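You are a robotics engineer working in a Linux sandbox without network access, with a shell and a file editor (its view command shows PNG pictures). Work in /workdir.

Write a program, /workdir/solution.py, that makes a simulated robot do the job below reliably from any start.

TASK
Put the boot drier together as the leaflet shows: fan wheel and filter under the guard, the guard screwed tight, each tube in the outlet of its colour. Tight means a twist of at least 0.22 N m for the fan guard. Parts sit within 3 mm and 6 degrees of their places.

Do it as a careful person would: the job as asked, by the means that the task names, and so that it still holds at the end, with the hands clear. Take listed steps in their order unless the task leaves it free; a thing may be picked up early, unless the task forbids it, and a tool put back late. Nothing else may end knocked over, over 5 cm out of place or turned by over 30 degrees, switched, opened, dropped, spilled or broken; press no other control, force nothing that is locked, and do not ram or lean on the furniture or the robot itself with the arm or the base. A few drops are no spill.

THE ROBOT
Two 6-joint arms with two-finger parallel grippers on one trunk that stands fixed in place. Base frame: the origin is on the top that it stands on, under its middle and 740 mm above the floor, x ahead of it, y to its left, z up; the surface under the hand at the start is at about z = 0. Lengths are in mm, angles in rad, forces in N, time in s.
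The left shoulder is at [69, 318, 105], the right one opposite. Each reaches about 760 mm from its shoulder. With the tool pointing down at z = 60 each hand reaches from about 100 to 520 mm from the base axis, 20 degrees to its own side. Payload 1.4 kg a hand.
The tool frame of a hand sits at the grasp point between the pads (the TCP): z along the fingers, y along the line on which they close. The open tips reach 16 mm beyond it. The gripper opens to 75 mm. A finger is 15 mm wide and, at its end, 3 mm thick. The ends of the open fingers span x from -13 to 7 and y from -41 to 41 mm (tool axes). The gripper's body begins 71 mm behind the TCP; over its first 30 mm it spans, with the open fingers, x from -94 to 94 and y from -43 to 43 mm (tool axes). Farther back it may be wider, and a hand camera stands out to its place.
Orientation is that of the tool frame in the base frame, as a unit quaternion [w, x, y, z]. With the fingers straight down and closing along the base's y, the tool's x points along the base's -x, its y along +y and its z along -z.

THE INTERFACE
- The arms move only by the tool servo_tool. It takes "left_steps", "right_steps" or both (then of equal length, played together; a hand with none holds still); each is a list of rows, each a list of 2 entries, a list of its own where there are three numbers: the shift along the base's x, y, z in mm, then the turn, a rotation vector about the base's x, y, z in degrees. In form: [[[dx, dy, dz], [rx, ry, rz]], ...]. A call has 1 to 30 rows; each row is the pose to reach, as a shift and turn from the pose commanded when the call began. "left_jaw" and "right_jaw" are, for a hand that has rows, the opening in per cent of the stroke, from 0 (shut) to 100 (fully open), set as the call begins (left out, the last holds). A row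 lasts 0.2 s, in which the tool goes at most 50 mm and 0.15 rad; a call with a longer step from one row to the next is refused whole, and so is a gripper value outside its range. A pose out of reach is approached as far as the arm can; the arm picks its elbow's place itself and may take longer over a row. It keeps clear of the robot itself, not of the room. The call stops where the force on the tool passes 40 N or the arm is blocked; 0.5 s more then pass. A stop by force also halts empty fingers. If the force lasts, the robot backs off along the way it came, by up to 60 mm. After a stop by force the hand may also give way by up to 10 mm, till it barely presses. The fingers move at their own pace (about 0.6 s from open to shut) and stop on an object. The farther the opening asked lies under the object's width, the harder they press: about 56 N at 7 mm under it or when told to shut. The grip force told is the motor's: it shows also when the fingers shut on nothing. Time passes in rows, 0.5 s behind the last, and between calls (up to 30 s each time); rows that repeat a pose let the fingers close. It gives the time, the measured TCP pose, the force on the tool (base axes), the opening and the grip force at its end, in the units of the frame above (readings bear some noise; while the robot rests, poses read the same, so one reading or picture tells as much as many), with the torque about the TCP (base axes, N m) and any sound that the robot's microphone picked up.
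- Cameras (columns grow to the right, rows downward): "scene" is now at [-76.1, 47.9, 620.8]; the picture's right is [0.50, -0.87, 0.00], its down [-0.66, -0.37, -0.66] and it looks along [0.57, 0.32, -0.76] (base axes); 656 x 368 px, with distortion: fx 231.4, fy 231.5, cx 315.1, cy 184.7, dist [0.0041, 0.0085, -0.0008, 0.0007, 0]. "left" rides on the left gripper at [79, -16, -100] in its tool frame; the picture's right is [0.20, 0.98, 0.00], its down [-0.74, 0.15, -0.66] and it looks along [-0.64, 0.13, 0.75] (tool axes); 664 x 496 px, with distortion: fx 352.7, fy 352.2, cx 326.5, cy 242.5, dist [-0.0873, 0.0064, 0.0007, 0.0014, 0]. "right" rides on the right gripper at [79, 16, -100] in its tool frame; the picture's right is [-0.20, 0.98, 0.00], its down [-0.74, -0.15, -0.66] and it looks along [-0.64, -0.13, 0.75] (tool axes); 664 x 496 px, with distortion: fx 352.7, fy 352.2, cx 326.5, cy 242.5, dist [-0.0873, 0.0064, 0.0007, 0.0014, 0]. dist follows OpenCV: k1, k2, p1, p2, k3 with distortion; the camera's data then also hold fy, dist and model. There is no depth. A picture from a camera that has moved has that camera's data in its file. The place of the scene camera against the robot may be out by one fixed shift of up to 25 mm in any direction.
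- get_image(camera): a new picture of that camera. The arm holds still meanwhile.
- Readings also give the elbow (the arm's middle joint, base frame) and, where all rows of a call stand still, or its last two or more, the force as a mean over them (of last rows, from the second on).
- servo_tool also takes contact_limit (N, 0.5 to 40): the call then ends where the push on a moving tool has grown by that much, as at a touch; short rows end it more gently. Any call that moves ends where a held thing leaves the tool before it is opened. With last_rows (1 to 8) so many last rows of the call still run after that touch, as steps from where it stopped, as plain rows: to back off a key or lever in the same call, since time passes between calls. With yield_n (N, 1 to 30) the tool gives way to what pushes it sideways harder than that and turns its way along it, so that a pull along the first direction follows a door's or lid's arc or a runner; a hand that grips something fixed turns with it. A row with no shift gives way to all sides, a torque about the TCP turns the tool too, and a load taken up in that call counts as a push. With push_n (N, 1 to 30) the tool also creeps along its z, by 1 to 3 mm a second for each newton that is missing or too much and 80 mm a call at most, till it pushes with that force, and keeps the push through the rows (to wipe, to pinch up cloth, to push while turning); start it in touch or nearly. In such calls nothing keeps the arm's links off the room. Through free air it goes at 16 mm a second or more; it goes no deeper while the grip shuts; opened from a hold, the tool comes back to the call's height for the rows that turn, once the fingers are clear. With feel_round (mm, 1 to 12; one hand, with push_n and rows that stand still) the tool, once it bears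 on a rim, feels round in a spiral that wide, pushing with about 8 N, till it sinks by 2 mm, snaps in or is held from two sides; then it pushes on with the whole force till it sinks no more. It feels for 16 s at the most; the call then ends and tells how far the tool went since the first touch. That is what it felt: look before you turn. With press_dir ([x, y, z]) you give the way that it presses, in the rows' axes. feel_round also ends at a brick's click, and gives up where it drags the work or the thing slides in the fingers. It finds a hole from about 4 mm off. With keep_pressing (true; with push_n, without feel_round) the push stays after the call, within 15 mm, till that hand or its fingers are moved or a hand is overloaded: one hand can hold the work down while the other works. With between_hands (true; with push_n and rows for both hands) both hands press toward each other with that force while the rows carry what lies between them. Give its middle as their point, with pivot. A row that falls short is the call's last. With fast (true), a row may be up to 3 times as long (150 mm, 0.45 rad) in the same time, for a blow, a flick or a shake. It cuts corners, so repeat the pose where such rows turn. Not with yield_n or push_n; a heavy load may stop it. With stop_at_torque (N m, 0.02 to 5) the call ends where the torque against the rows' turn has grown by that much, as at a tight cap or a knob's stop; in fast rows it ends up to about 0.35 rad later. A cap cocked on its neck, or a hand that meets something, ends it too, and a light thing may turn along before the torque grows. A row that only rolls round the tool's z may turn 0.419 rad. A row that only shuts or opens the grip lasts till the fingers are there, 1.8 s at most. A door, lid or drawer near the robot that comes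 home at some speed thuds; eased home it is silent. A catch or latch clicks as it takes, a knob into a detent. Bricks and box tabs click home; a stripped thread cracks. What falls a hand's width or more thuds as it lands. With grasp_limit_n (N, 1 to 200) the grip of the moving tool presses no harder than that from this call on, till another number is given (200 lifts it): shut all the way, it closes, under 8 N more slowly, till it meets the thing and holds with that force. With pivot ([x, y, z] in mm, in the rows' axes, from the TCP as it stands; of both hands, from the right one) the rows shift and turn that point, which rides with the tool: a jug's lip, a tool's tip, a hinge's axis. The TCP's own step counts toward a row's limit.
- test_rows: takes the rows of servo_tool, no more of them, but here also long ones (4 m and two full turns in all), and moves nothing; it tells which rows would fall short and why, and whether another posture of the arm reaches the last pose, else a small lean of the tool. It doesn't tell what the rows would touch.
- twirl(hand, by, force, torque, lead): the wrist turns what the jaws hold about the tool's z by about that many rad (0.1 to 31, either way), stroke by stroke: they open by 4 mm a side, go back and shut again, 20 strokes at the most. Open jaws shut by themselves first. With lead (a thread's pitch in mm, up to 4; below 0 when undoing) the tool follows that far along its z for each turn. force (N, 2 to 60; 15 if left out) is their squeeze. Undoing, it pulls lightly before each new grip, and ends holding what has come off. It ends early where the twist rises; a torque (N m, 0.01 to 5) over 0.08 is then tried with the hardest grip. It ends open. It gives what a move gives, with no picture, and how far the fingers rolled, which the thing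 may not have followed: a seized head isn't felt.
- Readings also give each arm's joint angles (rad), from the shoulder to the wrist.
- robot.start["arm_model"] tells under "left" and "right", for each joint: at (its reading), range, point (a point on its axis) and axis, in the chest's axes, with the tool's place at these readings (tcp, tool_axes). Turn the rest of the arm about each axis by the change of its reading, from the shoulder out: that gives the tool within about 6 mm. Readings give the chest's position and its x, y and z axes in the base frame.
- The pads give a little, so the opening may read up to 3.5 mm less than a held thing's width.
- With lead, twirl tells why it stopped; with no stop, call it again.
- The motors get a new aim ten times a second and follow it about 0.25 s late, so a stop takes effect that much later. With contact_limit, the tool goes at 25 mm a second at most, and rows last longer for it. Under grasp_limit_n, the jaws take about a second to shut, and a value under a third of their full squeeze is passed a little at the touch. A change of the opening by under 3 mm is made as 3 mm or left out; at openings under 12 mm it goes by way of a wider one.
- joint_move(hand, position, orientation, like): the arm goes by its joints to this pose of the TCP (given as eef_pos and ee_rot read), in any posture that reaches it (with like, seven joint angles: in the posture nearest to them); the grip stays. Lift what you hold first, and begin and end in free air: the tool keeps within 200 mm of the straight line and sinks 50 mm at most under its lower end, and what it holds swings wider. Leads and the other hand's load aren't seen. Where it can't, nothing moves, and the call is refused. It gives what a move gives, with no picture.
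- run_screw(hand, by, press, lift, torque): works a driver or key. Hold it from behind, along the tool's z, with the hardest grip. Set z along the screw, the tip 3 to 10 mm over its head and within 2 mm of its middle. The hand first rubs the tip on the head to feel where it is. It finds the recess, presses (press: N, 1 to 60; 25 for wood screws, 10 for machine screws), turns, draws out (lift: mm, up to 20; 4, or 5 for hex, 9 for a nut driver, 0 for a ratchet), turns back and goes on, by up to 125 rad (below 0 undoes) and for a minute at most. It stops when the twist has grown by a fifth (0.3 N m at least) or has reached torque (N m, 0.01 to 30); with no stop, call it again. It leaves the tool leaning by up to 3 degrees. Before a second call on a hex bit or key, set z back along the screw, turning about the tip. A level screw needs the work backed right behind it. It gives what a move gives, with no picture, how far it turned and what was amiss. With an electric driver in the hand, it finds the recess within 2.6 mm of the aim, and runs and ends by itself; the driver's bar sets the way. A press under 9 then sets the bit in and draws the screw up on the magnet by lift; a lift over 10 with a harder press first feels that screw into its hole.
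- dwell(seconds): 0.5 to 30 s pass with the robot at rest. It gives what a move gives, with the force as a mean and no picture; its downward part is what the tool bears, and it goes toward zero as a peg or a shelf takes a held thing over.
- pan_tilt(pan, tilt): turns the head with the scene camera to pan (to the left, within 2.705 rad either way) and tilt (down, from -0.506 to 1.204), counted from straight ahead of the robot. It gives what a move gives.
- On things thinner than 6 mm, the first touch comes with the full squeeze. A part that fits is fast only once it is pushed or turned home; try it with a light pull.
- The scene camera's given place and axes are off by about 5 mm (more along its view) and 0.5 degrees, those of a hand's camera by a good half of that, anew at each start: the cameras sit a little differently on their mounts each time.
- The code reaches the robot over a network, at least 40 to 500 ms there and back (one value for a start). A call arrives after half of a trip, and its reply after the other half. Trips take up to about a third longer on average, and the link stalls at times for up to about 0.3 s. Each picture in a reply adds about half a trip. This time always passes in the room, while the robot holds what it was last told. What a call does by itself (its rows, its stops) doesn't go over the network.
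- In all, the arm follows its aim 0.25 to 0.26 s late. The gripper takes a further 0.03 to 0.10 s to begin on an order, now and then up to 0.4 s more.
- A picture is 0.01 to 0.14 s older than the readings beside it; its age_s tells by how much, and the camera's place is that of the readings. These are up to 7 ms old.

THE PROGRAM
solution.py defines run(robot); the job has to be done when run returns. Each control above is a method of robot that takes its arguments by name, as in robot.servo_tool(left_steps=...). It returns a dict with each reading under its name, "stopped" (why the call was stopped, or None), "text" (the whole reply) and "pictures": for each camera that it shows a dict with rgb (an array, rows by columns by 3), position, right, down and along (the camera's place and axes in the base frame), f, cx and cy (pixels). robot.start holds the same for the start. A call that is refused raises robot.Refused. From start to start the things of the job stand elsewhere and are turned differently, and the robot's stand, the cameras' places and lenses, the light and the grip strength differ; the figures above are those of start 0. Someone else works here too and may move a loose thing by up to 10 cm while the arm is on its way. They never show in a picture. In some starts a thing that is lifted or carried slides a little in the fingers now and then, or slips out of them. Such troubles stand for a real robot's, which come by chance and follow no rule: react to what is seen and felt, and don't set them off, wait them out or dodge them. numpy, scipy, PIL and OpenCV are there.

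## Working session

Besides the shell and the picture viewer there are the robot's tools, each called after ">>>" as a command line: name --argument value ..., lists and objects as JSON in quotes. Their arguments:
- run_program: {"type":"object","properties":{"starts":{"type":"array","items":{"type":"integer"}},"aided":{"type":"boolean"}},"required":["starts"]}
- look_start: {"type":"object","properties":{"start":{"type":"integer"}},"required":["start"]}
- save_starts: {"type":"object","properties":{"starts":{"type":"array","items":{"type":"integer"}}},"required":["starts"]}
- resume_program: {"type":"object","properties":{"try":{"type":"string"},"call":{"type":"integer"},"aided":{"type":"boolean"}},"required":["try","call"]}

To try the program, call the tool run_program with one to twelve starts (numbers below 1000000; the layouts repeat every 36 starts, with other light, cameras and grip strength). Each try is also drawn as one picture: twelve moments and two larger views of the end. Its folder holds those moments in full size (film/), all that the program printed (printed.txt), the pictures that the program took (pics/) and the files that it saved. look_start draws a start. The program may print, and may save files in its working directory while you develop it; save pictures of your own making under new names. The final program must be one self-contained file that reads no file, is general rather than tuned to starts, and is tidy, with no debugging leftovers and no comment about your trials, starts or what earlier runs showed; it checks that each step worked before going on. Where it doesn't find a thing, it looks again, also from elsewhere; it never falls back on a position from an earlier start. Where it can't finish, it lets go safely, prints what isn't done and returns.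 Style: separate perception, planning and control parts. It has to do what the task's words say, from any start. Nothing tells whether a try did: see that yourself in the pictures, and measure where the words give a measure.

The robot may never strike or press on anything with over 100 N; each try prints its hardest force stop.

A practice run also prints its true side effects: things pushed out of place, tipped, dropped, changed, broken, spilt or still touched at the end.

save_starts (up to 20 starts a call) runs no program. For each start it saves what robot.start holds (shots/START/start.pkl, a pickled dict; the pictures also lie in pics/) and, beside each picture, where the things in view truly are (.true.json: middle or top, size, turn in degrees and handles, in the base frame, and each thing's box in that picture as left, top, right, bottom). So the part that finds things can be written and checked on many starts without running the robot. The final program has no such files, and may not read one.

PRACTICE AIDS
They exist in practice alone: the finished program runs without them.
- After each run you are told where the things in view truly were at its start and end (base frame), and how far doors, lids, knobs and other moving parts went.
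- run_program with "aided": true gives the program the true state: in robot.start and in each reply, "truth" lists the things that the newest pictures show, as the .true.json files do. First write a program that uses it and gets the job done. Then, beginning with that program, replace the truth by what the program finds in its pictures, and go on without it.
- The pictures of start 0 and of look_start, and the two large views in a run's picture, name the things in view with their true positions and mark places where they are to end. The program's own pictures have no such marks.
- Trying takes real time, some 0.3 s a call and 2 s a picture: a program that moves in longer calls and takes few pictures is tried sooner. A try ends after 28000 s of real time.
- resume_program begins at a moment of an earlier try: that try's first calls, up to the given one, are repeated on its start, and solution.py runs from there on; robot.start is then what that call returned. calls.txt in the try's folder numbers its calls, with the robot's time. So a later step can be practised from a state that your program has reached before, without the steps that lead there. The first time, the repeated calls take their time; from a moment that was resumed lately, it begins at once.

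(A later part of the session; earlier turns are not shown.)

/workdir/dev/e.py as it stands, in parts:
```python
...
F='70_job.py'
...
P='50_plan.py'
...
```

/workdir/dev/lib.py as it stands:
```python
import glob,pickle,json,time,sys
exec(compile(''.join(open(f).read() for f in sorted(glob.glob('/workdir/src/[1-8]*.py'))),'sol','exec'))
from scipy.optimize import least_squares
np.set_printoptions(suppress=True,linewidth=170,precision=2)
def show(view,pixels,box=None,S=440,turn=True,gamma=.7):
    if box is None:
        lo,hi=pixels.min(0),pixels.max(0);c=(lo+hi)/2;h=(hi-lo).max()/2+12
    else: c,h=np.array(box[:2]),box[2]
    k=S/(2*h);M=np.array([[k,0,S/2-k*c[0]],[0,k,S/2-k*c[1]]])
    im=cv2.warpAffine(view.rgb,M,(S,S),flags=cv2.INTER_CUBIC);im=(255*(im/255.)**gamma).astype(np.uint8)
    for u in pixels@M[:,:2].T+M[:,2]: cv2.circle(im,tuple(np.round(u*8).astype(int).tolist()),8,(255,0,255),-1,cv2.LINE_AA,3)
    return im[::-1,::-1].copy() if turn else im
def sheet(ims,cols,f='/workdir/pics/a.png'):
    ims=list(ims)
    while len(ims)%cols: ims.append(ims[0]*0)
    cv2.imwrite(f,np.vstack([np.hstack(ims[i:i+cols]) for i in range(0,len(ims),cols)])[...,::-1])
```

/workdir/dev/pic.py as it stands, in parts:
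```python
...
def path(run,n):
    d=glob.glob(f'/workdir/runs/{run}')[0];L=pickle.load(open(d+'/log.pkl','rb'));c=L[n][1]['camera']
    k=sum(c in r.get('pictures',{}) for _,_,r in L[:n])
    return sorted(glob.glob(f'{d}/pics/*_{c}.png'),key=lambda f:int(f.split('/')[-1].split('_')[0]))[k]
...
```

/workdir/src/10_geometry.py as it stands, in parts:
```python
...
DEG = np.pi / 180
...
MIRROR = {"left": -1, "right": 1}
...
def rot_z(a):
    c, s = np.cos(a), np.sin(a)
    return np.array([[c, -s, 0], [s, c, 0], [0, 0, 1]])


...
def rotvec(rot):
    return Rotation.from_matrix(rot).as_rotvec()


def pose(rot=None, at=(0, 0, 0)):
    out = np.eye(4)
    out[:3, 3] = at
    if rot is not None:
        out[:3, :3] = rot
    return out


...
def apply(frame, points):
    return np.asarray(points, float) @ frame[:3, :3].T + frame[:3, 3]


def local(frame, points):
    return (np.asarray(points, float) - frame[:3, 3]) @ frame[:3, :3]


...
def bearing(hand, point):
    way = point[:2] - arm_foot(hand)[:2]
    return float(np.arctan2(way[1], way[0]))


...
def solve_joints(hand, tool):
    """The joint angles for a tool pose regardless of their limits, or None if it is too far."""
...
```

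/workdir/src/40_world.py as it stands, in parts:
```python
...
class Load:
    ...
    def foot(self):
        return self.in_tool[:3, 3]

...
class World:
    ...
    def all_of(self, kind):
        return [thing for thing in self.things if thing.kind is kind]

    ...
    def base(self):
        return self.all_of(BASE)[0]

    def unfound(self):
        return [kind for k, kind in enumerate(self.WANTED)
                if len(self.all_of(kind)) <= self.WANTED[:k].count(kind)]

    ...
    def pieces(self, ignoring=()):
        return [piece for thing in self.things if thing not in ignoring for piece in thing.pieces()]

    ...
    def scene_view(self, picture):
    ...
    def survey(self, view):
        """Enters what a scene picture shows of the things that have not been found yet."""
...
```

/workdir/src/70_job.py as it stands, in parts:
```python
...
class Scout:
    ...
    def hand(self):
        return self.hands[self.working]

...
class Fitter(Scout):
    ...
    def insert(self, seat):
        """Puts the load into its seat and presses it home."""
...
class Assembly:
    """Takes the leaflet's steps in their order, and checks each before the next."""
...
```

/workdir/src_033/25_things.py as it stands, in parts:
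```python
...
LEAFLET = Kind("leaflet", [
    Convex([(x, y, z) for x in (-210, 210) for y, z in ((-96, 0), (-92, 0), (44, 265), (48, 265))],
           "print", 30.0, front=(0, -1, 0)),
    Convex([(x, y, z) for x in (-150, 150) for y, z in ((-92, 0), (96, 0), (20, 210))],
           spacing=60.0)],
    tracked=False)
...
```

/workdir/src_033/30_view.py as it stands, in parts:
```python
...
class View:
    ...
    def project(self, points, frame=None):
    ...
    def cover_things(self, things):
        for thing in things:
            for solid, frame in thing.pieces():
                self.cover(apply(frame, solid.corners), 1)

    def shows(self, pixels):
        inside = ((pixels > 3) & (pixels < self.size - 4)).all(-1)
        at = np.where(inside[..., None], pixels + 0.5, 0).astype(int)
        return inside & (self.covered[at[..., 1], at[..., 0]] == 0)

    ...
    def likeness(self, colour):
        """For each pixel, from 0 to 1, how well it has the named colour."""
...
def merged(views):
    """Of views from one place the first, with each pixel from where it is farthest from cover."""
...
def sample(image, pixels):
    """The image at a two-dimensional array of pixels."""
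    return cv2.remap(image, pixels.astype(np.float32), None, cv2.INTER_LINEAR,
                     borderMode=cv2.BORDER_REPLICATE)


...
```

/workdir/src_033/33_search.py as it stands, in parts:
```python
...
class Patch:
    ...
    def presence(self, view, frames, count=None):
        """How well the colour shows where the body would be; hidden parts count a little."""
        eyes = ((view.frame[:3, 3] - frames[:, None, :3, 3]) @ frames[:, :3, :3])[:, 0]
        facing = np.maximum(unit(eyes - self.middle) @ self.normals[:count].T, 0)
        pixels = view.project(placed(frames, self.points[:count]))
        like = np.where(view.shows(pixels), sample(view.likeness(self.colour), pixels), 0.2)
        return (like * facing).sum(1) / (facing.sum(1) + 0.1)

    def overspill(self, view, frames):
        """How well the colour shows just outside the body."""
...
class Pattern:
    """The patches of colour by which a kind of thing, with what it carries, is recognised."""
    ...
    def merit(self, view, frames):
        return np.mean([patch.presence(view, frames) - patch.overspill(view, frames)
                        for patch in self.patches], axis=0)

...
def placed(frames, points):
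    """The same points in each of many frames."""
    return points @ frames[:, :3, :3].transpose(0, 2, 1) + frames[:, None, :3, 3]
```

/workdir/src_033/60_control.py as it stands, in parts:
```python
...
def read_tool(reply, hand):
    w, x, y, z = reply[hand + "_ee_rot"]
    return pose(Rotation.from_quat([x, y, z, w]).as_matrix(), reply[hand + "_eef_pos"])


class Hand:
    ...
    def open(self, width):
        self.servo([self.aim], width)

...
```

View /workdir/runs/034_start34/film.png

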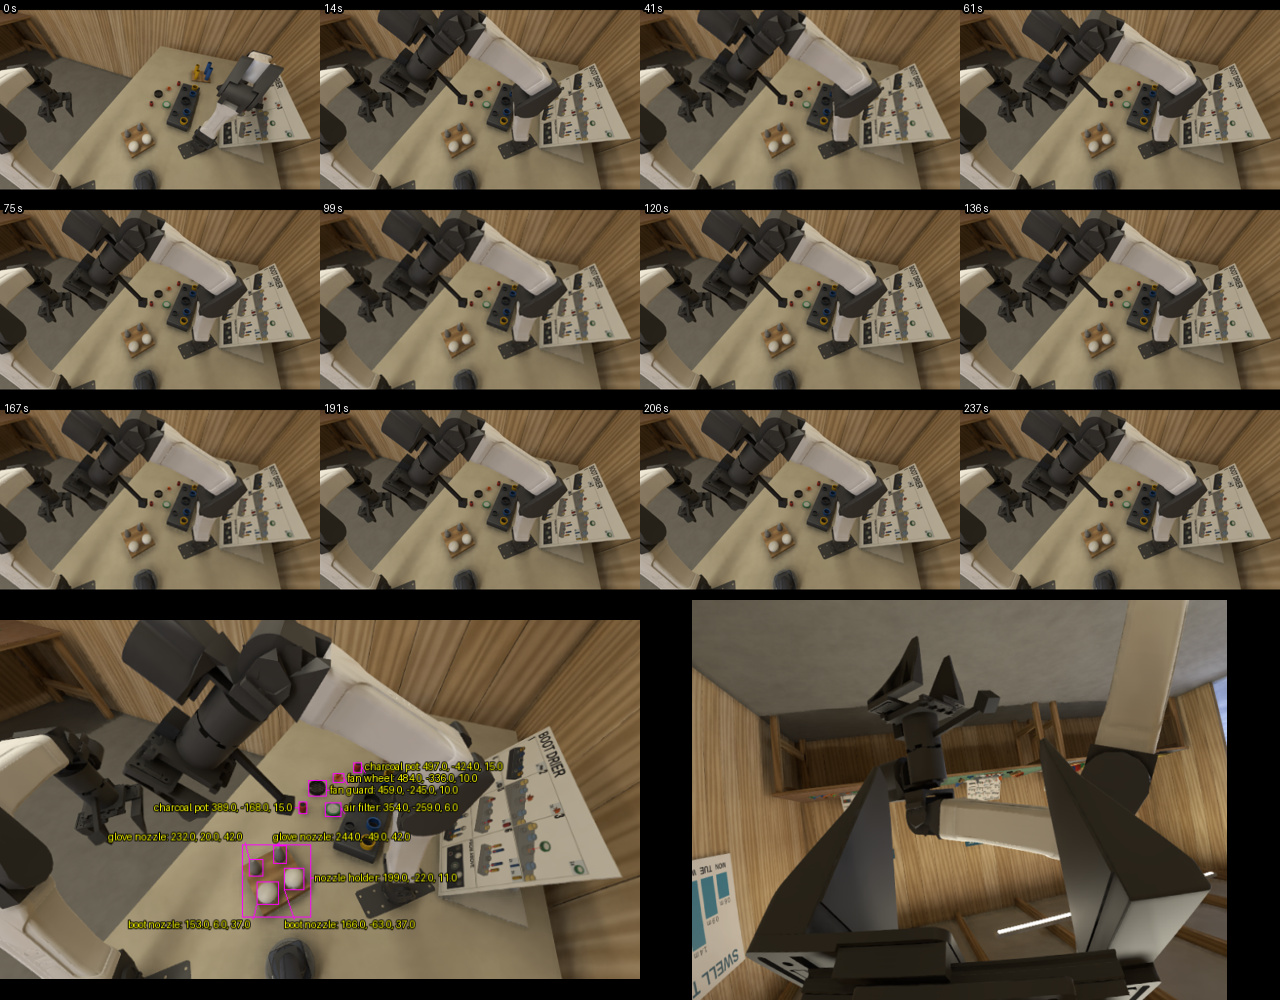

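```bash
cd /workdir; cat src/33_search.py src/30_view.py; for f in runs/0{19,2?,3?}_start*/notes.txt; do s=${f#*start}; s=${s%/*}; echo -n "$((s%36)):$(grep -m1 -o ' le\[[^]]*\][-0-9]*' $f | tr -d ' le' ) "; done | tr ' ' '\n' | sort -n | tr '\n' ' '
```

```text
# ======================================================================================
# Perception: finding things anywhere in a picture
# ======================================================================================


class Patch:
    """A body of one colour: points just under its skin, and the corners of its hull."""

    BEARINGS = compass(np.arange(12) * np.pi / 6)[:, :2]

    def __init__(self, pieces):
        skin = np.vstack([np.c_[solid.skin + at, solid.skin_normals][solid.painted]
                          for solid, at in pieces])
        skin = np.random.default_rng(0).permutation(skin)[:120]
        corners = np.vstack([solid.corners + at for solid, at in pieces])
        self.colour = pieces[0][0].colour
        self.points, self.normals = skin[:, :3] - skin[:, 3:], skin[:, 3:]
        self.hull = corners[ConvexHull(corners).vertices]
        self.middle = (self.points.min(0) + self.points.max(0)) / 2

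    def presence(self, view, frames, count=None):
        """How well the colour shows where the body would be; hidden parts count a little."""
        eyes = ((view.frame[:3, 3] - frames[:, None, :3, 3]) @ frames[:, :3, :3])[:, 0]
        facing = np.maximum(unit(eyes - self.middle) @ self.normals[:count].T, 0)
        pixels = view.project(placed(frames, self.points[:count]))
        like = np.where(view.shows(pixels), sample(view.likeness(self.colour), pixels), 0.2)
        return (like * facing).sum(1) / (facing.sum(1) + 0.1)

    def overspill(self, view, frames):
        """How well the colour shows just outside the body."""
        pixels = view.project(placed(frames, self.hull))
        outermost = (pixels @ self.BEARINGS.T).argmax(1)
        corners = np.take_along_axis(pixels, outermost[..., None], 1) + 2 * self.BEARINGS
        corners += 0.04 * (corners - corners.mean(1, keepdims=True))
        sides = np.roll(corners, 1, 1) - corners
        ring = np.hstack([corners + share * sides for share in spread(4, 1)])
        weight = np.tile(np.linalg.norm(sides, axis=2), 4)
        like = view.shows(ring) * sample(view.likeness(self.colour), ring)
        return (like * weight).sum(1) / weight.sum(1)


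class Pattern:
    """The patches of colour by which a kind of thing, with what it carries, is recognised."""

    def __init__(self, kind, cargo=()):
        self.kind = kind
        if kind is BASE:
            self.patches = [Patch([piece]) for piece in kind.pieces if piece[0].colour]
        else:
            self.patches = [Patch([piece for piece in kind.pieces if piece[0].colour])]
        self.patches += [Patch([(item.pieces[0][0], at)]) for item, at in cargo]

    def merit(self, view, frames):
        return np.mean([patch.presence(view, frames) - patch.overspill(view, frames)
                        for patch in self.patches], axis=0)

    def search(self, view, rests, near, within, count=3):
        """The likeliest poses as (merit, frame); each is one of the rests, shifted level."""
        frames = self._seeds(view, np.array(rests))
        frames = frames[np.linalg.norm(frames[:, :2, 3] - near[:2], axis=1) < within]
        if not len(frames):
            return []
        frames = thinned(frames, 30000)
        rough = sum(patch.presence(view, frames, 24) for patch in self.patches)
        frames = frames[np.argsort(-rough)[:2500]]
        frames = frames[np.argsort(-self.merit(view, frames))]
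        found = []
        while len(frames) and len(found) < count:
            found.append(self._climb(view, frames[0]))
            middles = placed(frames, self.patches[0].middle[None])[:, 0]
            frames = frames[np.linalg.norm(middles - middles[0], axis=1) > 25]
        return sorted(found, key=lambda find: -find[0])

    def _seeds(self, view, rests):
        """Poses that put one of the patches on a blob of its colour."""
        cell, seeds = max(4.0, self.kind.radius / 12), [np.empty((0, 4, 4))]
        for patch in self.patches[1:] or self.patches:
            blobs = np.uint8((view.likeness(patch.colour) > 0.5) & (view.covered == 0))
            for contour in cv2.findContours(blobs, cv2.RETR_EXTERNAL, cv2.CHAIN_APPROX_SIMPLE)[0]:
                border = cv2.convexHull(contour) if patch.colour in HUES else contour
                cv2.fillPoly(blobs, [border], 1)
            if blobs.any():
                middles = placed(rests, patch.middle[None])[:, 0]
                pixels = thinned(np.argwhere(blobs)[:, ::-1], 20000)
                spots = view.on_level(pixels, middles[0, 2])[:, :2]
                spots = np.unique(np.rint(spots[abs(spots).max(1) < 1200] / cell), axis=0) * cell
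                frames = np.tile(rests, (len(spots), 1, 1, 1))
                frames[..., :2, 3] += spots[:, None] - middles[:, :2]
                seeds.append(frames.reshape(-1, 4, 4))
        return np.vstack(seeds)

    def _climb(self, view, frame):
        moves = np.array(list(itertools.product((0, -1, 1), repeat=3)))
        step = max(4.0, self.kind.radius / 12)
        while step > 0.9:
            middle = apply(frame, self.patches[0].middle)
            frames = np.array([pose(rot_z(turn / self.kind.extent), middle + (x, y, 0))
                               @ shifted(frame, -middle) for x, y, turn in moves * step])
            merits = self.merit(view, frames)
            frame = frames[merits.argmax()]
            if merits.max() < merits[0] + 1e-3:
                step /= 2
        return float(merits.max()), frame


def turned(frame, degrees=range(0, 360, 10)):
    """The frame turned about the vertical by each of some angles."""
    return [pose(rot_z(angle * DEG)) @ frame for angle in degrees]


def placed(frames, points):
    """The same points in each of many frames."""
    return points @ frames[:, :3, :3].transpose(0, 2, 1) + frames[:, None, :3, 3]


# ======================================================================================
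# Perception: pictures
# ======================================================================================


# Colours are told by log(red / green), log(blue / green) and log(green), each less the table's.
HUES = {"red": (6, 24, 0.3), "orange": (-36, 20, 0.45), "yellow": (-80, 17, 0.42),
        "green": (-162, 35, 0.2), "blue": (132, 26, 0.42)}
SHADES = {"dark": ((-0.06, 0.12), 0.24, -9.0, -0.5), "grey": ((-0.09, 0.21), 0.15, -0.7, 0.15),
          "white": ((-0.07, 0.15), 0.13, 0.03, 9.0), "wood": ((0.17, -0.25), 0.17, -1.2, 0.1),
          "print": ((-0.07, 0.21), 0.165, -2.0, 9.0)}


def ramp(value, soft):
    return np.clip(0.5 + value / soft, 0, 1)


class View:
    """One picture with its lens; frame is the camera's estimated pose.

    In a shaded view, things may lie in the hand's shadow.
    """

    def __init__(self, picture, shaded=False):
        self.rgb, self.shaded = picture["rgb"], shaded
        self.focal = np.array([picture["f"], picture.get("fy", picture["f"])])
        self.centre = np.array([picture["cx"], picture["cy"]])
        self.distortion = np.array(picture.get("dist", np.zeros(5)), float)
        u, _, v = np.linalg.svd(np.column_stack([picture[k] for k in ("right", "down", "along")]))
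        self.told = self.frame = pose(u @ v, picture["position"])
        self.size = np.array(self.rgb.shape[1::-1])
        self.covered = np.zeros(self.rgb.shape[:2], np.uint8)
        self.smooth = cv2.GaussianBlur(self.rgb.astype(np.float32), (0, 0), 0.7)
        self.linear = cv2.GaussianBlur(128 * (self.rgb / np.float32(128)) ** 2.2, (0, 0), 0.7)
        self.table_colour = np.array([140.0, 125.0, 97.0])
        self._likeness = {}

    def project(self, points, frame=None):
        p = local(self.frame if frame is None else frame, points)
        depth = np.maximum(p[..., 2], 1.0)
        x, y = p[..., 0] / depth, p[..., 1] / depth
        rr = np.minimum(x * x + y * y, 3.0)
        k1, k2, p1, p2, k3 = self.distortion
        gain = 1 + rr * (k1 + rr * (k2 + rr * k3)) + 2 * np.clip(p1 * y + p2 * x, -0.1, 0.1)
        return np.stack([x * gain + p2 * rr, y * gain + p1 * rr], -1) * self.focal + self.centre

    def slopes(self, points, normals, frame):
        """How far the points' pixels move along their normals as the points move along x, y, z."""
        moved = self.project(points[:, None] + 0.05 * np.eye(3), frame)
        return ((moved - self.project(points, frame)[:, None]) * normals[:, None]).sum(2) / 0.05

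    def on_level(self, pixels, height, frame=None):
        """Where the rays through the pixels meet a level plane."""
        frame = self.frame if frame is None else frame
        lens = np.array([[self.focal[0], 0, self.centre[0]], [0, self.focal[1], self.centre[1]],
                         [0, 0, 1]])
        flat = cv2.undistortPoints(np.array(pixels, float).reshape(-1, 1, 2), lens, self.distortion)
        rays = np.c_[flat[:, 0], np.ones(len(flat))] @ frame[:3, :3].T
        return frame[:3, 3] + rays * (height - frame[2, 3]) / rays[:, 2:].clip(max=-1e-3)

    def cover(self, corners, margin):
        """Marks the hull of some points as taken, so that nothing is sought there."""
        pixels = self.project(corners).clip(-5000, 5000).astype(np.int32)
        hull = cv2.convexHull(pixels)
        cv2.fillConvexPoly(self.covered, hull, 1)
        cv2.polylines(self.covered, [hull], True, 1, 2 * margin + 1)

    def cover_things(self, things):
        for thing in things:
            for solid, frame in thing.pieces():
                self.cover(apply(frame, solid.corners), 1)

    def shows(self, pixels):
        inside = ((pixels > 3) & (pixels < self.size - 4)).all(-1)
        at = np.where(inside[..., None], pixels + 0.5, 0).astype(int)
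        return inside & (self.covered[at[..., 1], at[..., 0]] == 0)

    def balance(self, table_pixels):
        """Takes the table's colour from those of the pixels that can be table."""
        pixels = table_pixels[self.shows(table_pixels)]
        if len(pixels) < 30:
            return
        colours = sample(self.smooth, pixels[None])[0] + 1
        red, blue = np.log(colours[:, [0, 2]] / colours[:, 1:2]).T
        beige = (abs(red - 0.12) < 0.14) & (abs(blue + 0.26) < 0.15) & (colours[:, 1] > 70)
        if beige.sum() >= 30:
            self.table_colour = np.median(colours[beige], 0)
            self._likeness = {}

    def likeness(self, colour):
        """For each pixel, from 0 to 1, how well it has the named colour."""
        if colour not in self._likeness:
            logs = np.log((self.smooth + 8) / (self.table_colour + 8).astype(np.float32))
            light = logs[..., 1]
            red, blue = logs[..., 0] - light, logs[..., 2] - light
            if colour in HUES:
                hue, width, least = HUES[colour]
                off = abs((np.degrees(np.arctan2(blue, red)) - hue + 180) % 360 - 180)
                like = ramp(width - off, 12) * ramp(np.hypot(red, blue) - least, 0.2)
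            else:
                tint, width, low, high = SHADES[colour]
                if self.shaded and colour in ("grey", "white"):
                    width, low = width + 0.08, low - 0.6
                like = (ramp(width - np.hypot(red - tint[0], blue - tint[1]), 0.08)
                        * ramp(np.minimum(light - low, high - light), 0.2))
            if colour == "print":
                inked = (cv2.morphologyEx(light, cv2.MORPH_BLACKHAT, np.ones((7, 7))) > 0.15) * like
                like = like * ramp(cv2.blur(inked, (41, 41)) - 0.03, 0.03)
            self._likeness[colour] = like.astype(np.float32)
        return self._likeness[colour]

    def gradients(self):
        """The products xx, xy and yy of the relative colour gradients."""
        scale = 8 * (cv2.blur(self.smooth.mean(2), (7, 7)) + 40)[..., None]
        gx, gy = (cv2.Sobel(self.smooth, cv2.CV_32F, *order) / scale for order in ((1, 0), (0, 1)))
        return np.dstack([(gx * gx).sum(2), (gx * gy).sum(2), (gy * gy).sum(2)])

    def edginess(self, pixels, normals):
        """From 0 to 1, how clearly an edge with that normal runs through each pixel."""
        xx, xy, yy = np.moveaxis(sample(self.gradients, pixels), -1, 0)
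        across = xx * normals[..., 0] ** 2 + 2 * xy * normals.prod(-1) + yy * normals[..., 1] ** 2
        clear = np.sqrt(np.maximum(across - 5 * (xx + yy - across), 0))
        return clear / (clear + 0.06)

    def edges_near(self, pixels, normals, reach):
        """The offset along each normal of the likeliest edge, and its contrast."""
        steps = np.arange(-reach - 1, reach + 1.01, 0.5)
        line = pixels[:, None] + normals[:, None] * steps[:, None]
        across = normals[:, None, ::-1] * [-1.2, 1.2]
        colours = sum(sample(self.linear, line + k * across) for k in (-1, 0, 1)) / 3
        slope = np.linalg.norm(colours[:, 2:] - colours[:, :-2], axis=2)
        before, here, after, steps = slope[:, :-2], slope[:, 1:-1], slope[:, 2:], steps[2:-2]
        peaks = here * (here >= np.maximum(before, after))
        contrast = peaks / (2.9 * colours[:, 2:-2].mean(2) + 20)
        merit = np.sqrt(contrast) * np.exp(-0.5 * (steps / reach) ** 2)
        best = np.arange(len(pixels)), merit.argmax(1)
        bend = np.minimum(before[best] - 2 * here[best] + after[best], -1e-9)
        offset = steps[best[1]] + 0.25 * (before[best] - after[best]) / bend
        return offset * (merit[best] > 0), contrast[best]


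def merged(views):
    """Of views from one place the first, with each pixel from where it is farthest from cover."""
    view = views[0]
    room = [cv2.distanceTransform(1 - other.covered, cv2.DIST_L2, 3).clip(max=25)
            for other in views]
    for k, other in enumerate(views):
        taken = np.argmax(room, axis=0) == k
        view.smooth[taken], view.linear[taken] = other.smooth[taken], other.linear[taken]
        view.covered &= other.covered
    return view


def sample(image, pixels):
    """The image at a two-dimensional array of pixels."""
    return cv2.remap(image, pixels.astype(np.float32), None, cv2.INTER_LINEAR,
                     borderMode=cv2.BORDER_REPLICATE)


def unhidden(points, eye, pieces):
    """Which points no solid hides from the eye."""
    free = np.ones(len(points), bool)
    way = unit(points - eye)
    for solid, frame in pieces:
        middle = apply(frame, solid.middle) - eye
        near = free & (middle @ middle - (way @ middle) ** 2 < solid.extent ** 2)
        if near.any():
            free[near] = ~solid.hides(local(frame, points[near]), local(frame, eye))
    return free


class Outline:
    """The visible contour of some solids in a view: points, pixels and picture normals."""

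    def __init__(self, view, camera, pieces, blockers):
        eye = camera[:3, 3]
        points, tangents = [], []
        for solid, frame in pieces:
            own_eye = local(frame, eye)
            spacing = max(3 * length(own_eye - solid.middle) / view.focal[0], solid.extent / 30)
            p, t = solid.outline(own_eye, min(spacing, solid.extent / 6))
            points.append(apply(frame, p))
            tangents.append(t @ frame[:3, :3].T)
        points, tangents = np.vstack(points), np.vstack(tangents)
        pixels = view.project(points, camera)
        keep = view.shows(pixels)
        keep[keep] = unhidden(points[keep], eye, blockers)
        self.share = keep.mean()
        self.points, self.pixels = points[keep], pixels[keep]
        along = unit(view.project(self.points + 0.1 * tangents[keep], camera) - self.pixels)
        self.normals = along[:, ::-1] * [-1, 1]


0: 0: 0:[-27.-18.]1 0:[-44.-13.]4 1: 1:[-12.-11.]1 1:[-2.-14.]-0 2: 2:[-14.-10.]1 2:[8.-4.]-1 3: 3:[-4.-3.]0 4: 4:[-12.25.]-12 4:[7.11.]0 4:[9.2.]-3 5: 5:[-3.-8.]-2 6: 6:[1.6.]-3 6:[10.-0.]-2 7: 7: 7:[-4.8.]-2 7:[-5.8.]-2 8: 8:[-1.-13.]-1 8:[-11.-9.]0 8:[-8.-6.]1 9: 9:[-20.-10.]-1 10: 10:[-3.-13.]1 11: 11:[-3.-7.]1 11:[-3.-8.]-2 12:[-5.7.]-6 13: 13: 13: 13: 13:[-10.-11.]-1 13:[-14.-8.]-1 13:[-19.-9.]-3 13:[-5.-12.]-2 13:[-7.-12.]-1 13:[-8.-7.]-0 13:[2.-7.]-0 14:[-6.-6.]-1 15:[-2.-6.]-1 15:[-3.-5.]-1 16:[-22.-15.]2 17:[-17.9.]2 18: 18:[-60.1.]-3 19:[-4.-8.]-3 20:[-2.-12.]-1 21:[10.-8.]-4 21:[9.-14.]-3 22: 22:[-22.-3.]-4 22:[-4.-6.]-2 23:[1.1.]-4 24:[-11.-15.]-2 25:[-0.1.]-2 25:[2.9.]2 25:[3.9.]1 25:[4.4.]-1 25:[4.9.]1 25:[6.4.]-1 25:[6.4.]-1 25:[7.2.]-1 26:[-2.-14.]2 27: 27:[0.2.]-2 28:[-6.-9.]1 29:[-2.-8.]-1 29:[-3.-8.]-1 29:[-4.-7.]-2 30:[-7.4.]-3 31: 31:[-5.-6.]-1 31:[-5.-6.]-1 31:[-5.-7.]-1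 31:[-8.-5.]-0 32:[3.2.]-2 33:[-4.-6.]-2 33:[-8.-11.]-1 33:[-9.-10.]-1 33:[-9.-11.]-1 34: 34:[-17.-2.]-0 34:[-18.-2.]-0 34:[75.-136.]-19 35:[-11.-17.]1 35:[-12.-16.]1 35:[-12.-16.]1 
```

```bash
cd /workdir/dev; cat > lf.py <<'E'
"""Cache of merged first overviews with the truth, for tests of the survey."""
from lib import *
import lib,os,re;lib.note=lambda *a:None
class R: pass
def pic(f): return dict(json.load(open(f[:-4]+'.json')),rgb=cv2.imread(f)[...,::-1].copy())
num=lambda f:int(f.split('/')[-1].split('_')[0])
def truths():
    if os.path.exists('/tmp/T.pkl'): return pickle.load(open('/tmp/T.pkl','rb'))
    T={s:{} for s in range(36)}
    for s in range(36):
        for f in glob.glob(f'../shots/{s}/pics/*.true.json'):
            for t in json.load(open(f))['things']: T[s].setdefault(t['name'],t)
    for d in sorted(glob.glob('../runs/0[23]?_start*/log.pkl')):
        s=int(d.split('start')[1].split('/')[0])%36
        if '/032_' in d or '/033_' in d or '/022_' in d: continue
        for _,_,r in pickle.load(open(d,'rb'))[:20]:
            for t in r.get('truth',[]): T[s].setdefault(t['name'],t)
    pickle.dump(T,open('/tmp/T.pkl','wb'));return T
def runs():
    seen={}
    for d in sorted(glob.glob('../runs/0[2-9]?_start*')):
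        st=int(d.split('start')[1]);P=sorted(glob.glob(d+'/pics/*scene.png'),key=num)
        if len(P)>=3 and num(P[2])<10 and d[8:11] not in('022','032','033'): seen[st]=d
    return seen
def load(d):
    st=int(d.split('start')[1]);r=R()
    r.start=dict(pickle.load(open(d+'/log.pkl','rb'))[0][2]) if os.path.exists(d+'/log.pkl') else pickle.load(open(f'../shots/{st}/start.pkl','rb'))
    r.start['pictures']={c:pic(f'{d}/pics/000_{c}.png') for c in('scene','left','right')}
    A=Assembly(r);F=A.fitter;w=A.world;views=[F.first_view];h=F.working
    inward=MIRROR[h];qs=sorted((np.r_[bearing(h,F.middle)-inward*.8,F.DRAWN_IN],np.r_[inward*1.1,F.LEANING_OUT]),key=lambda q:abs(q[0]-F.hand.q[0]))
    log=pickle.load(open(d+'/log.pkl','rb')) if os.path.exists(d+'/log.pkl') else None
    for f,q in zip(sorted(glob.glob(d+'/pics/*scene.png'),key=num)[1:3],qs):
        w.postures[h]=solve_joints(h,read_tool(log[num(f)-1][2],h)) if log else q
        views.insert(0,w.scene_view(pic(f)))
    return w,merged(views)
def true_frame(w,T,name):
    t=T[name];sh=w.base.foot[:2]-T['blower base']['centre'][:2]
    return pose(rot_z(t['yaw']*DEG),(*(t['centre'][:2]+sh),0))
if __name__=='__main__':
    T=truths();RU=runs();ims=[]
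    for st in (eval(sys.argv[1]) if sys.argv[1][0]=='[' else sorted(RU,key=lambda s:s%36)[int(sys.argv[1])::2]):
        try: w,v=load(RU[st])
        except FileNotFoundError: continue
        cov=v.covered.copy();w.survey(v);t=T[st%36]
        if 'leaflet' not in t or 'blower base' not in t: print(st,'no truth');continue
        tf=true_frame(w,t,'leaflet');L=w.all_of(LEAFLET)
        if not L: print(st%36,st,'NOT FOUND');f=tf
        else:
            f=L[0].frame;e=local(tf,f[:3,3]);a=rotvec(f[:3,:3]@tf[:3,:3].T)[2]/DEG
            v.covered=cov;v.cover_things([w.base]);m=Pattern(LEAFLET).merit(v,np.array([f,tf]))
            print(f'{st%36} {st}: {e[0]:.0f} {e[1]:.0f} {a:.0f} m{m[0]:.2f}/{m[1]:.2f}',*[k.name for k in w.unfound()])
        if sys.argv[1][0]=='[':
            im=v.smooth.astype(np.uint8).copy();lk=np.dstack([v.likeness('print')*255]*3).astype(np.uint8);lk[v.covered>0]=(lk[v.covered>0]*.5+(0,0,100)).astype(np.uint8)
            for I in(im,lk):
                for fr,c in((tf,(0,255,0)),(f,(255,0,255))):
                    cv2.polylines(I,[cv2.convexHull(v.project(apply(fr,LEAFLET.pieces[0][0].corners)).astype(np.int32))],True,c,1)
            ims+=[im,lk]
    if ims: sheet(ims,2)
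E
export OMP_NUM_THREADS=1; python lf.py "[34]"; (python lf.py 0 >/tmp/a0 & python lf.py 1 > /tmp/a1; wait); sort -n /tmp/a0 /tmp/a1 | tr '\n' ';'
```

```text
Traceback (most recent call last):
  File "/workdir/dev/lf.py", line 42, in <module>
    try: w,v=load(RU[st])
             ~~~~^^^^^^^^
  File "/workdir/dev/lf.py", line 33, in load
    w.postures[h]=solve_joints(h,read_tool(log[num(f)-1][2],h)) if log else q
                                 ~~~~~~~~~^^^^^^^^^^^^^^^^^^^^
  File "sol", line 1875, in read_tool
KeyError: 'right_ee_rot'
Traceback (most recent call last):
  File "/workdir/dev/lf.py", line 42, in <module>
    try: w,v=load(RU[st])
             ~~~~^^^^^^^^
  File "/workdir/dev/lf.py", line 33, in load
    w.postures[h]=solve_joints(h,read_tool(log[num(f)-1][2],h)) if log else q
                                 ~~~~~~~~~^^^^^^^^^^^^^^^^^^^^
  File "sol", line 1875, in read_tool
KeyError: 'left_ee_rot'
Traceback (most recent call last):
  File "/workdir/dev/lf.py", line 42, in <module>
    try: w,v=load(RU[st])
             ~~~~^^^^^^^^
  File "/workdir/dev/lf.py", line 33, in load
    w.postures[h]=solve_joints(h,read_tool(log[num(f)-1][2],h)) if log else q
                                 ~~~~~~~~~^^^^^^^^^^^^^^^^^^^^
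  File "sol", line 1875, in read_tool
KeyError: 'left_ee_rot'
```

View /workdir/pics/a.png

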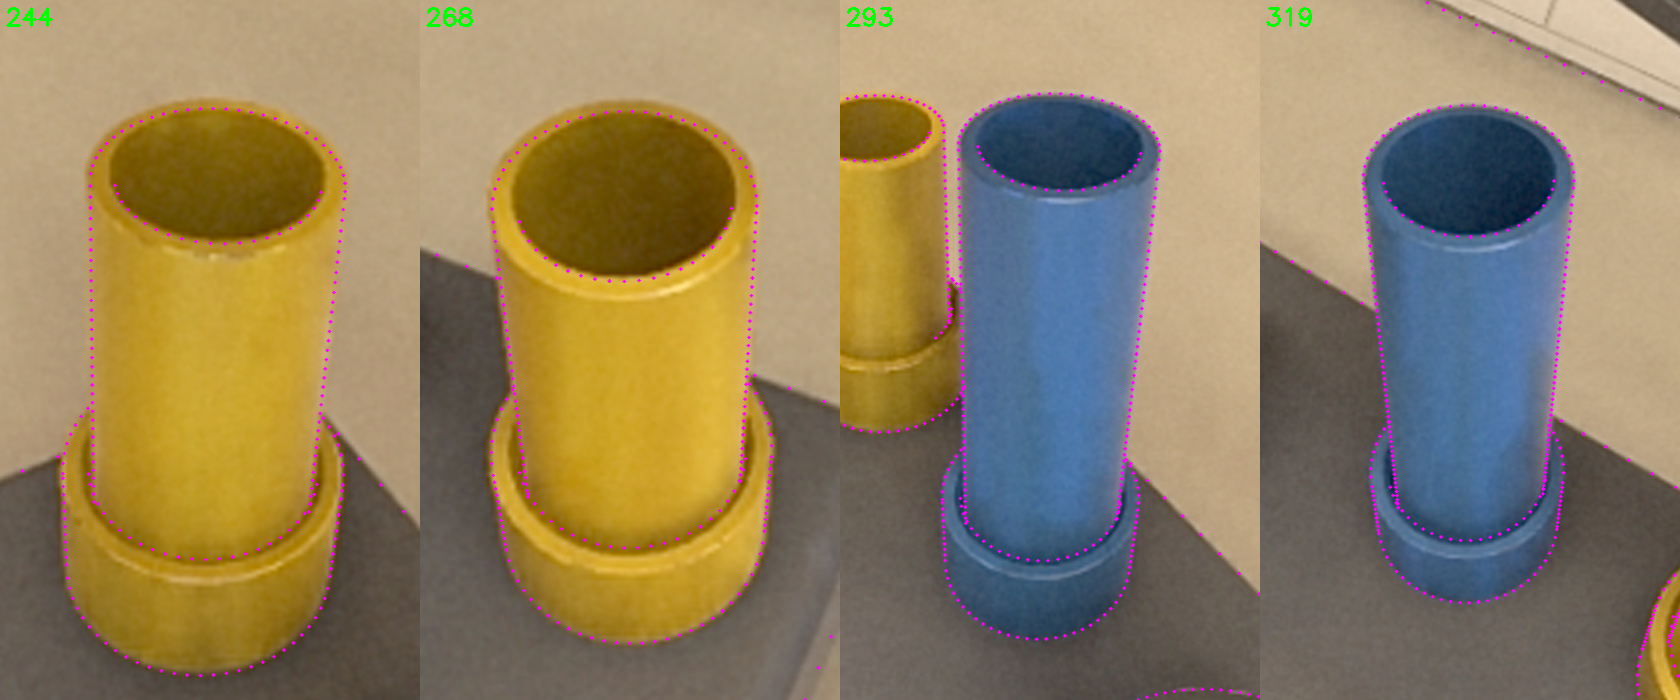

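```bash
cd /workdir/dev; ls ../runs/034_start34/pics | head -12 | tr '\n' ' '; python - <<'E'
s=open('lf.py').read()
s=s.replace("read_tool(log[num(f)-1][2],h)","read_tool([r for n,_,r in log[:[k for k,e in enumerate(log) if e[0]=='get_image'][len(views)-1]] if h+'_ee_rot' in r][-1],h)")
open('lf.py','w').write(s)
E
export OMP_NUM_THREADS=1; python lf.py "[34]"; (python lf.py 0 >/tmp/a0 & python lf.py 1 > /tmp/a1; wait); sort -n /tmp/a0 /tmp/a1 | tr '\n' ';'
```

```text
000_left.json 000_left.png 000_right.json 000_right.png 000_scene.json 000_scene.png 005_scene.json 005_scene.png 009_scene.json 009_scene.png 012_scene.json 012_scene.png 34 34: -146 54 -19 m0.70/0.56
0 1008: 29 7 2 m0.77/0.47;0 108: 37 -1 4 m0.68/0.44;0 36: 38 0 2 m0.74/0.56;1 1009: 11 5 -1 m0.78/0.63;1 109: 18 3 1 m0.75/0.67;1 37: 12 5 -0 m0.95/0.86;2 1010: 24 -4 1 m0.81/0.73;2 110: -8 18 -1 m0.72/0.55;2 38: 14 3 1 m0.81/0.71;3 1011: 4 5 -1 m0.89/0.84;3 39: 7 8 -2 m0.88/0.82;4 1012: 4 1 0 m0.64/0.63;4 112: -4 17 -0 m0.78/0.62;4 4: 4 11 -4 m0.70/0.56;4 76: -29 8 -12 m0.55/0.46;5 1013: -5 11 -3 m0.76/0.60;5 77: 10 -0 -2 m0.85/0.76;6 1014: -12 6 -0 m0.85/0.84;6 114: 8 8 -2 m0.83/0.73;6 42: -3 4 -4 m0.80/0.73;7 1015: -7 4 -2 m0.89/0.86;7 43: -5 5 -2 m0.93/0.75;8 1016: 19 -0 -1 m0.83/0.67;8 116: 10 4 0 m0.74/0.64;8 44: 8 7 -1 m0.74/0.65;8 8: 19 3 0 m0.74/0.64;9 1017: 8 8 1 m0.94/0.79;9 81: 21 -3 -1 m0.79/0.70;10 1018: 4 8 -0 m0.82/0.75;10 46: 13 6 1 m0.93/0.78;11 1019: 8 4 1 m0.90/0.80;11 119: 10 5 1 m0.83/0.72;11 47: 10 1 -2 m0.87/0.78;12 48: -11 1 -6 m0.72/0.70;13 1021: 14 -2 -1 m0.91/0.83;13 121: -0 10 0 m0.75/0.66;13 13: 13 4 -1 m0.90/0.80;13 157: 7 11 1 m0.85/0.78;13 49: 20 -7 -3 m0.80/0.71;13 85: 11 4 -1 m0.90/0.83;14 86: 11 6 -1 m0.82/0.51;15 123: 8 5 -1 m0.73/0.54;15 87: 6 2 -2 m0.69/0.62;16 88: 30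 4 2 m0.75/0.58;17 89: 6 -15 2 m0.72/0.63;18 90: 35 -23 -5 m0.65/0.53;19 91: 11 -0 -3 m0.85/0.75;20 92: 11 7 -1 m0.79/0.70;21 21: -18 8 -4 m0.60/0.44;21 57: -16 4 -3 m0.64/0.48;22 22: 8 2 -1 m0.84/0.77;22 58: 6 -0 0 m0.63/0.55;23 95: -5 5 -4 m0.73/0.64;24 60: 26 -4 -1 m0.62/0.54;25 133: -4 19 0 m0.76/0.47;25 25: 1 8 -2 m0.86/0.77;25 61: 3 3 -1 m0.90/0.89;25 97: 0 11 -1 m0.80/0.63;26 62: 11 8 2 m0.93/0.82;27 63: 1 7 -2 m0.79/0.57;28 100: 9 6 2 m0.91/0.81;29 101: 11 9 -1 m0.84/0.43;29 137: 9 5 -2 m0.81/0.72;30 66: -6 -0 -3 m0.80/0.66;31 103: 7 5 -1 m0.94/0.92;31 139: 7 -2 -1 m0.89/0.84;32 68: -0 4 -2 m0.77/0.75;33 105: 13 2 -1 m0.89/0.82;34 34: -146 54 -19 m0.70/0.56;34 70: 12 12 -0 m0.67/0.42;35 107: 23 4 1 m0.91/0.76;
```

```bash
cd /workdir/dev; export OMP_NUM_THREADS=1; python lf.py "[34,90,76,108]"
```

```text
34 34: -146 54 -19 m0.70/0.56
18 90: 35 -23 -5 m0.65/0.53
4 76: -29 8 -12 m0.55/0.46
0 108: 37 -1 4 m0.68/0.44
```

View /workdir/pics/a.png

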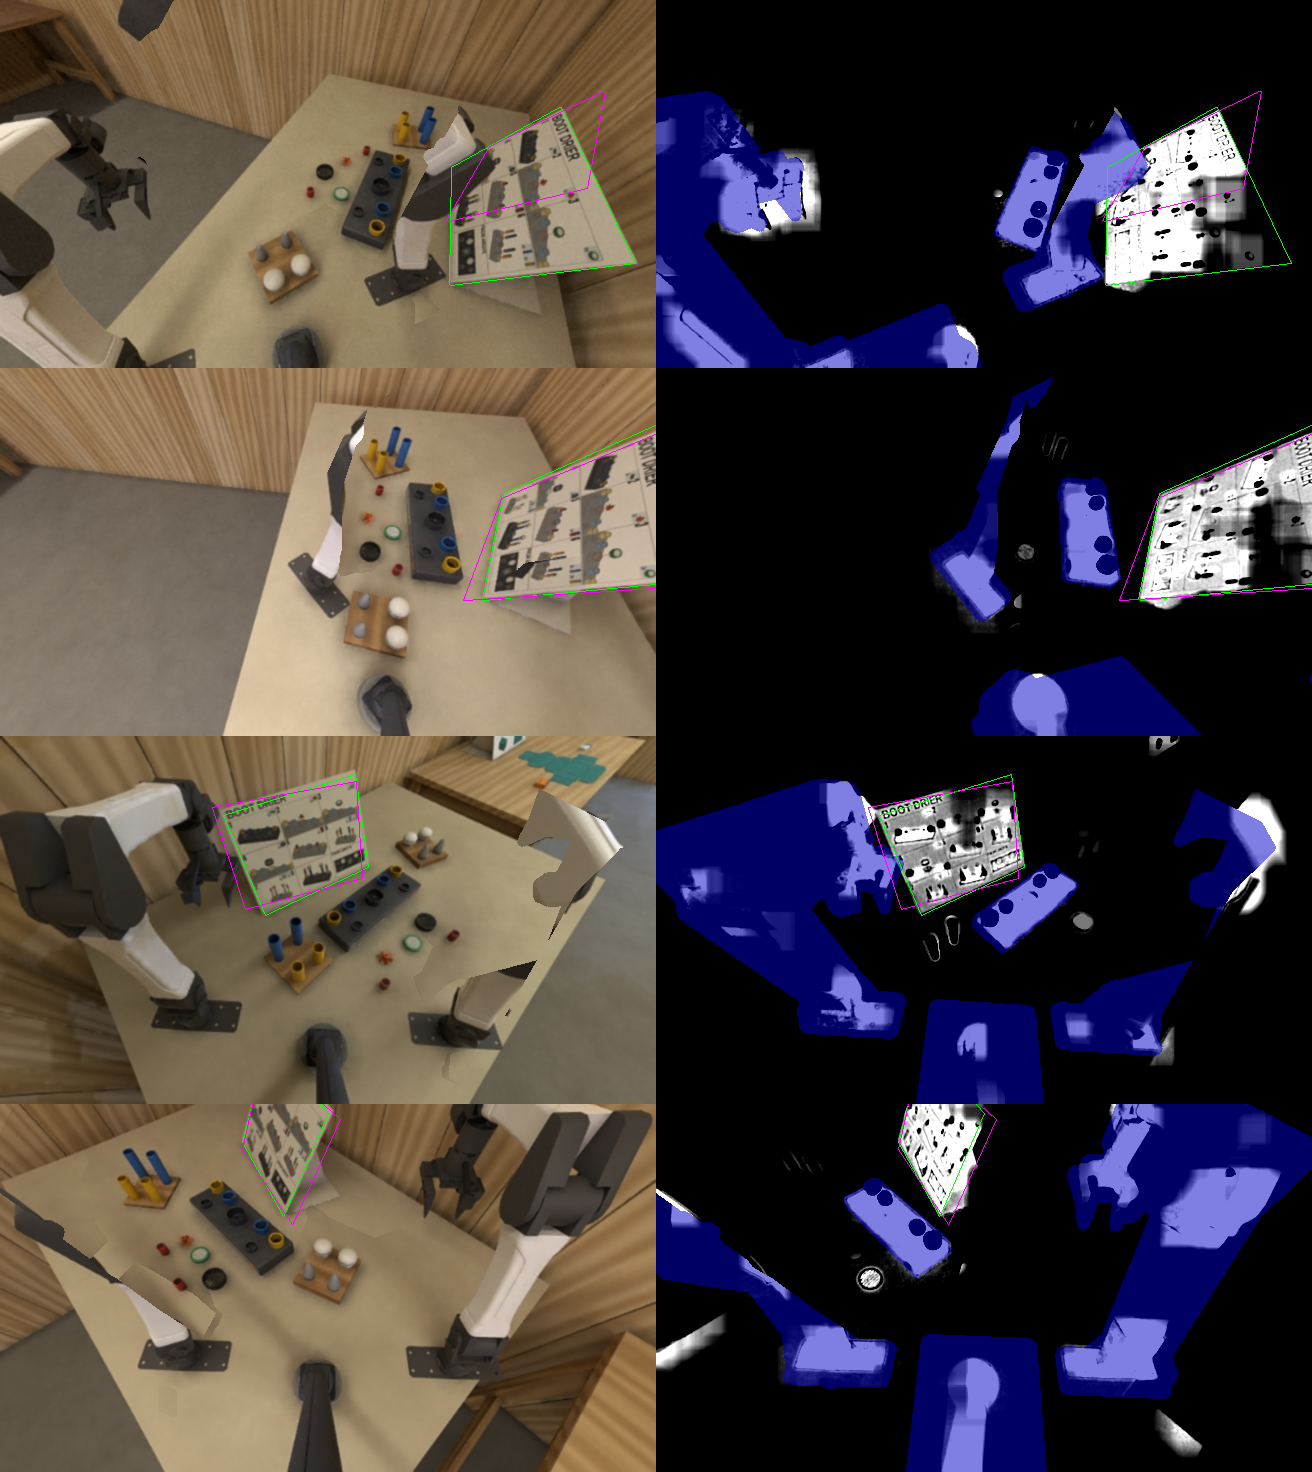

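```bash
cd /workdir/dev; cat > t.py <<'E'
from lf import *
T=truths();RU=runs()
w,v=load(RU[34]);cov=v.covered.copy();w.survey(v);tf=true_frame(w,T[34],'leaflet');f=w.all_of(LEAFLET)[0].frame
v.covered=cov;v.cover_things([w.base]);P=Pattern(LEAFLET).patches[0];F=np.array([f,tf])
print(f,tf,P.presence(v,F),P.overspill(v,F),len(P.points),sep='\n')
print(v.project(apply(f,LEAFLET.pieces[0][0].corners)))
print(P.points.min(0),P.points.max(0),P.points.mean(0))
E
python t.py
```

```text
[[  -0.5    -0.87    0.    166.91]
 [   0.87   -0.5     0.   -754.4 ]
 [   0.      0.      1.      0.  ]
 [   0.      0.      0.      1.  ]]
[[  -0.75   -0.66    0.     91.91]
 [   0.66   -0.75    0.   -618.27]
 [   0.      0.      1.      0.  ]
 [   0.      0.      0.      1.  ]]
[0.71 0.67]
[0.01 0.1 ]
120
[[489.22 146.04]
 [490.37 146.5 ]
 [603.97  91.43]
 [605.99  91.91]
 [446.64 220.65]
 [448.01 221.41]
 [584.4  187.04]
 [587.21 188.13]]
[-207.35  -93.88    1.87] [197.65  40.77 256.74] [ -5.68 -22.24 137.47]
```

```bash
cd /workdir/dev; cat >> t.py <<'E'
px=v.project(placed(F,P.points))[0];print(v.shows(px).mean(),sample(v.likeness('print'),px[None]).mean())
im=np.dstack([v.likeness('print')*200]*3).astype(np.uint8);im[v.covered>0,2]=255;im=cv2.resize(im,None,fx=2,fy=2)
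for p in px: cv2.circle(im,tuple((2*p).astype(int).tolist()),2,(255,0,0),-1)
for p in v.project(apply(f,P.hull)): cv2.circle(im,tuple((2*p).astype(int).tolist()),4,(0,255,0),-1)
sheet([im],1);print(P.hull,v.project(placed(F,P.hull))[0])
E
python t.py | tail -18
```

```text
 [587.21 188.13]]
[-207.35  -93.88    1.87] [197.65  40.77 256.74] [ -5.68 -22.24 137.47]
0.925 0.75302225
[[-210.  -96.    0.]
 [-210.  -92.    0.]
 [-210.   44.  265.]
 [-210.   48.  265.]
 [ 210.  -96.    0.]
 [ 210.  -92.    0.]
 [ 210.   44.  265.]
 [ 210.   48.  265.]] [[489.22 146.04]
 [490.37 146.5 ]
 [603.97  91.43]
 [605.99  91.91]
 [446.64 220.65]
 [448.01 221.41]
 [584.4  187.04]
 [587.21 188.13]]
```

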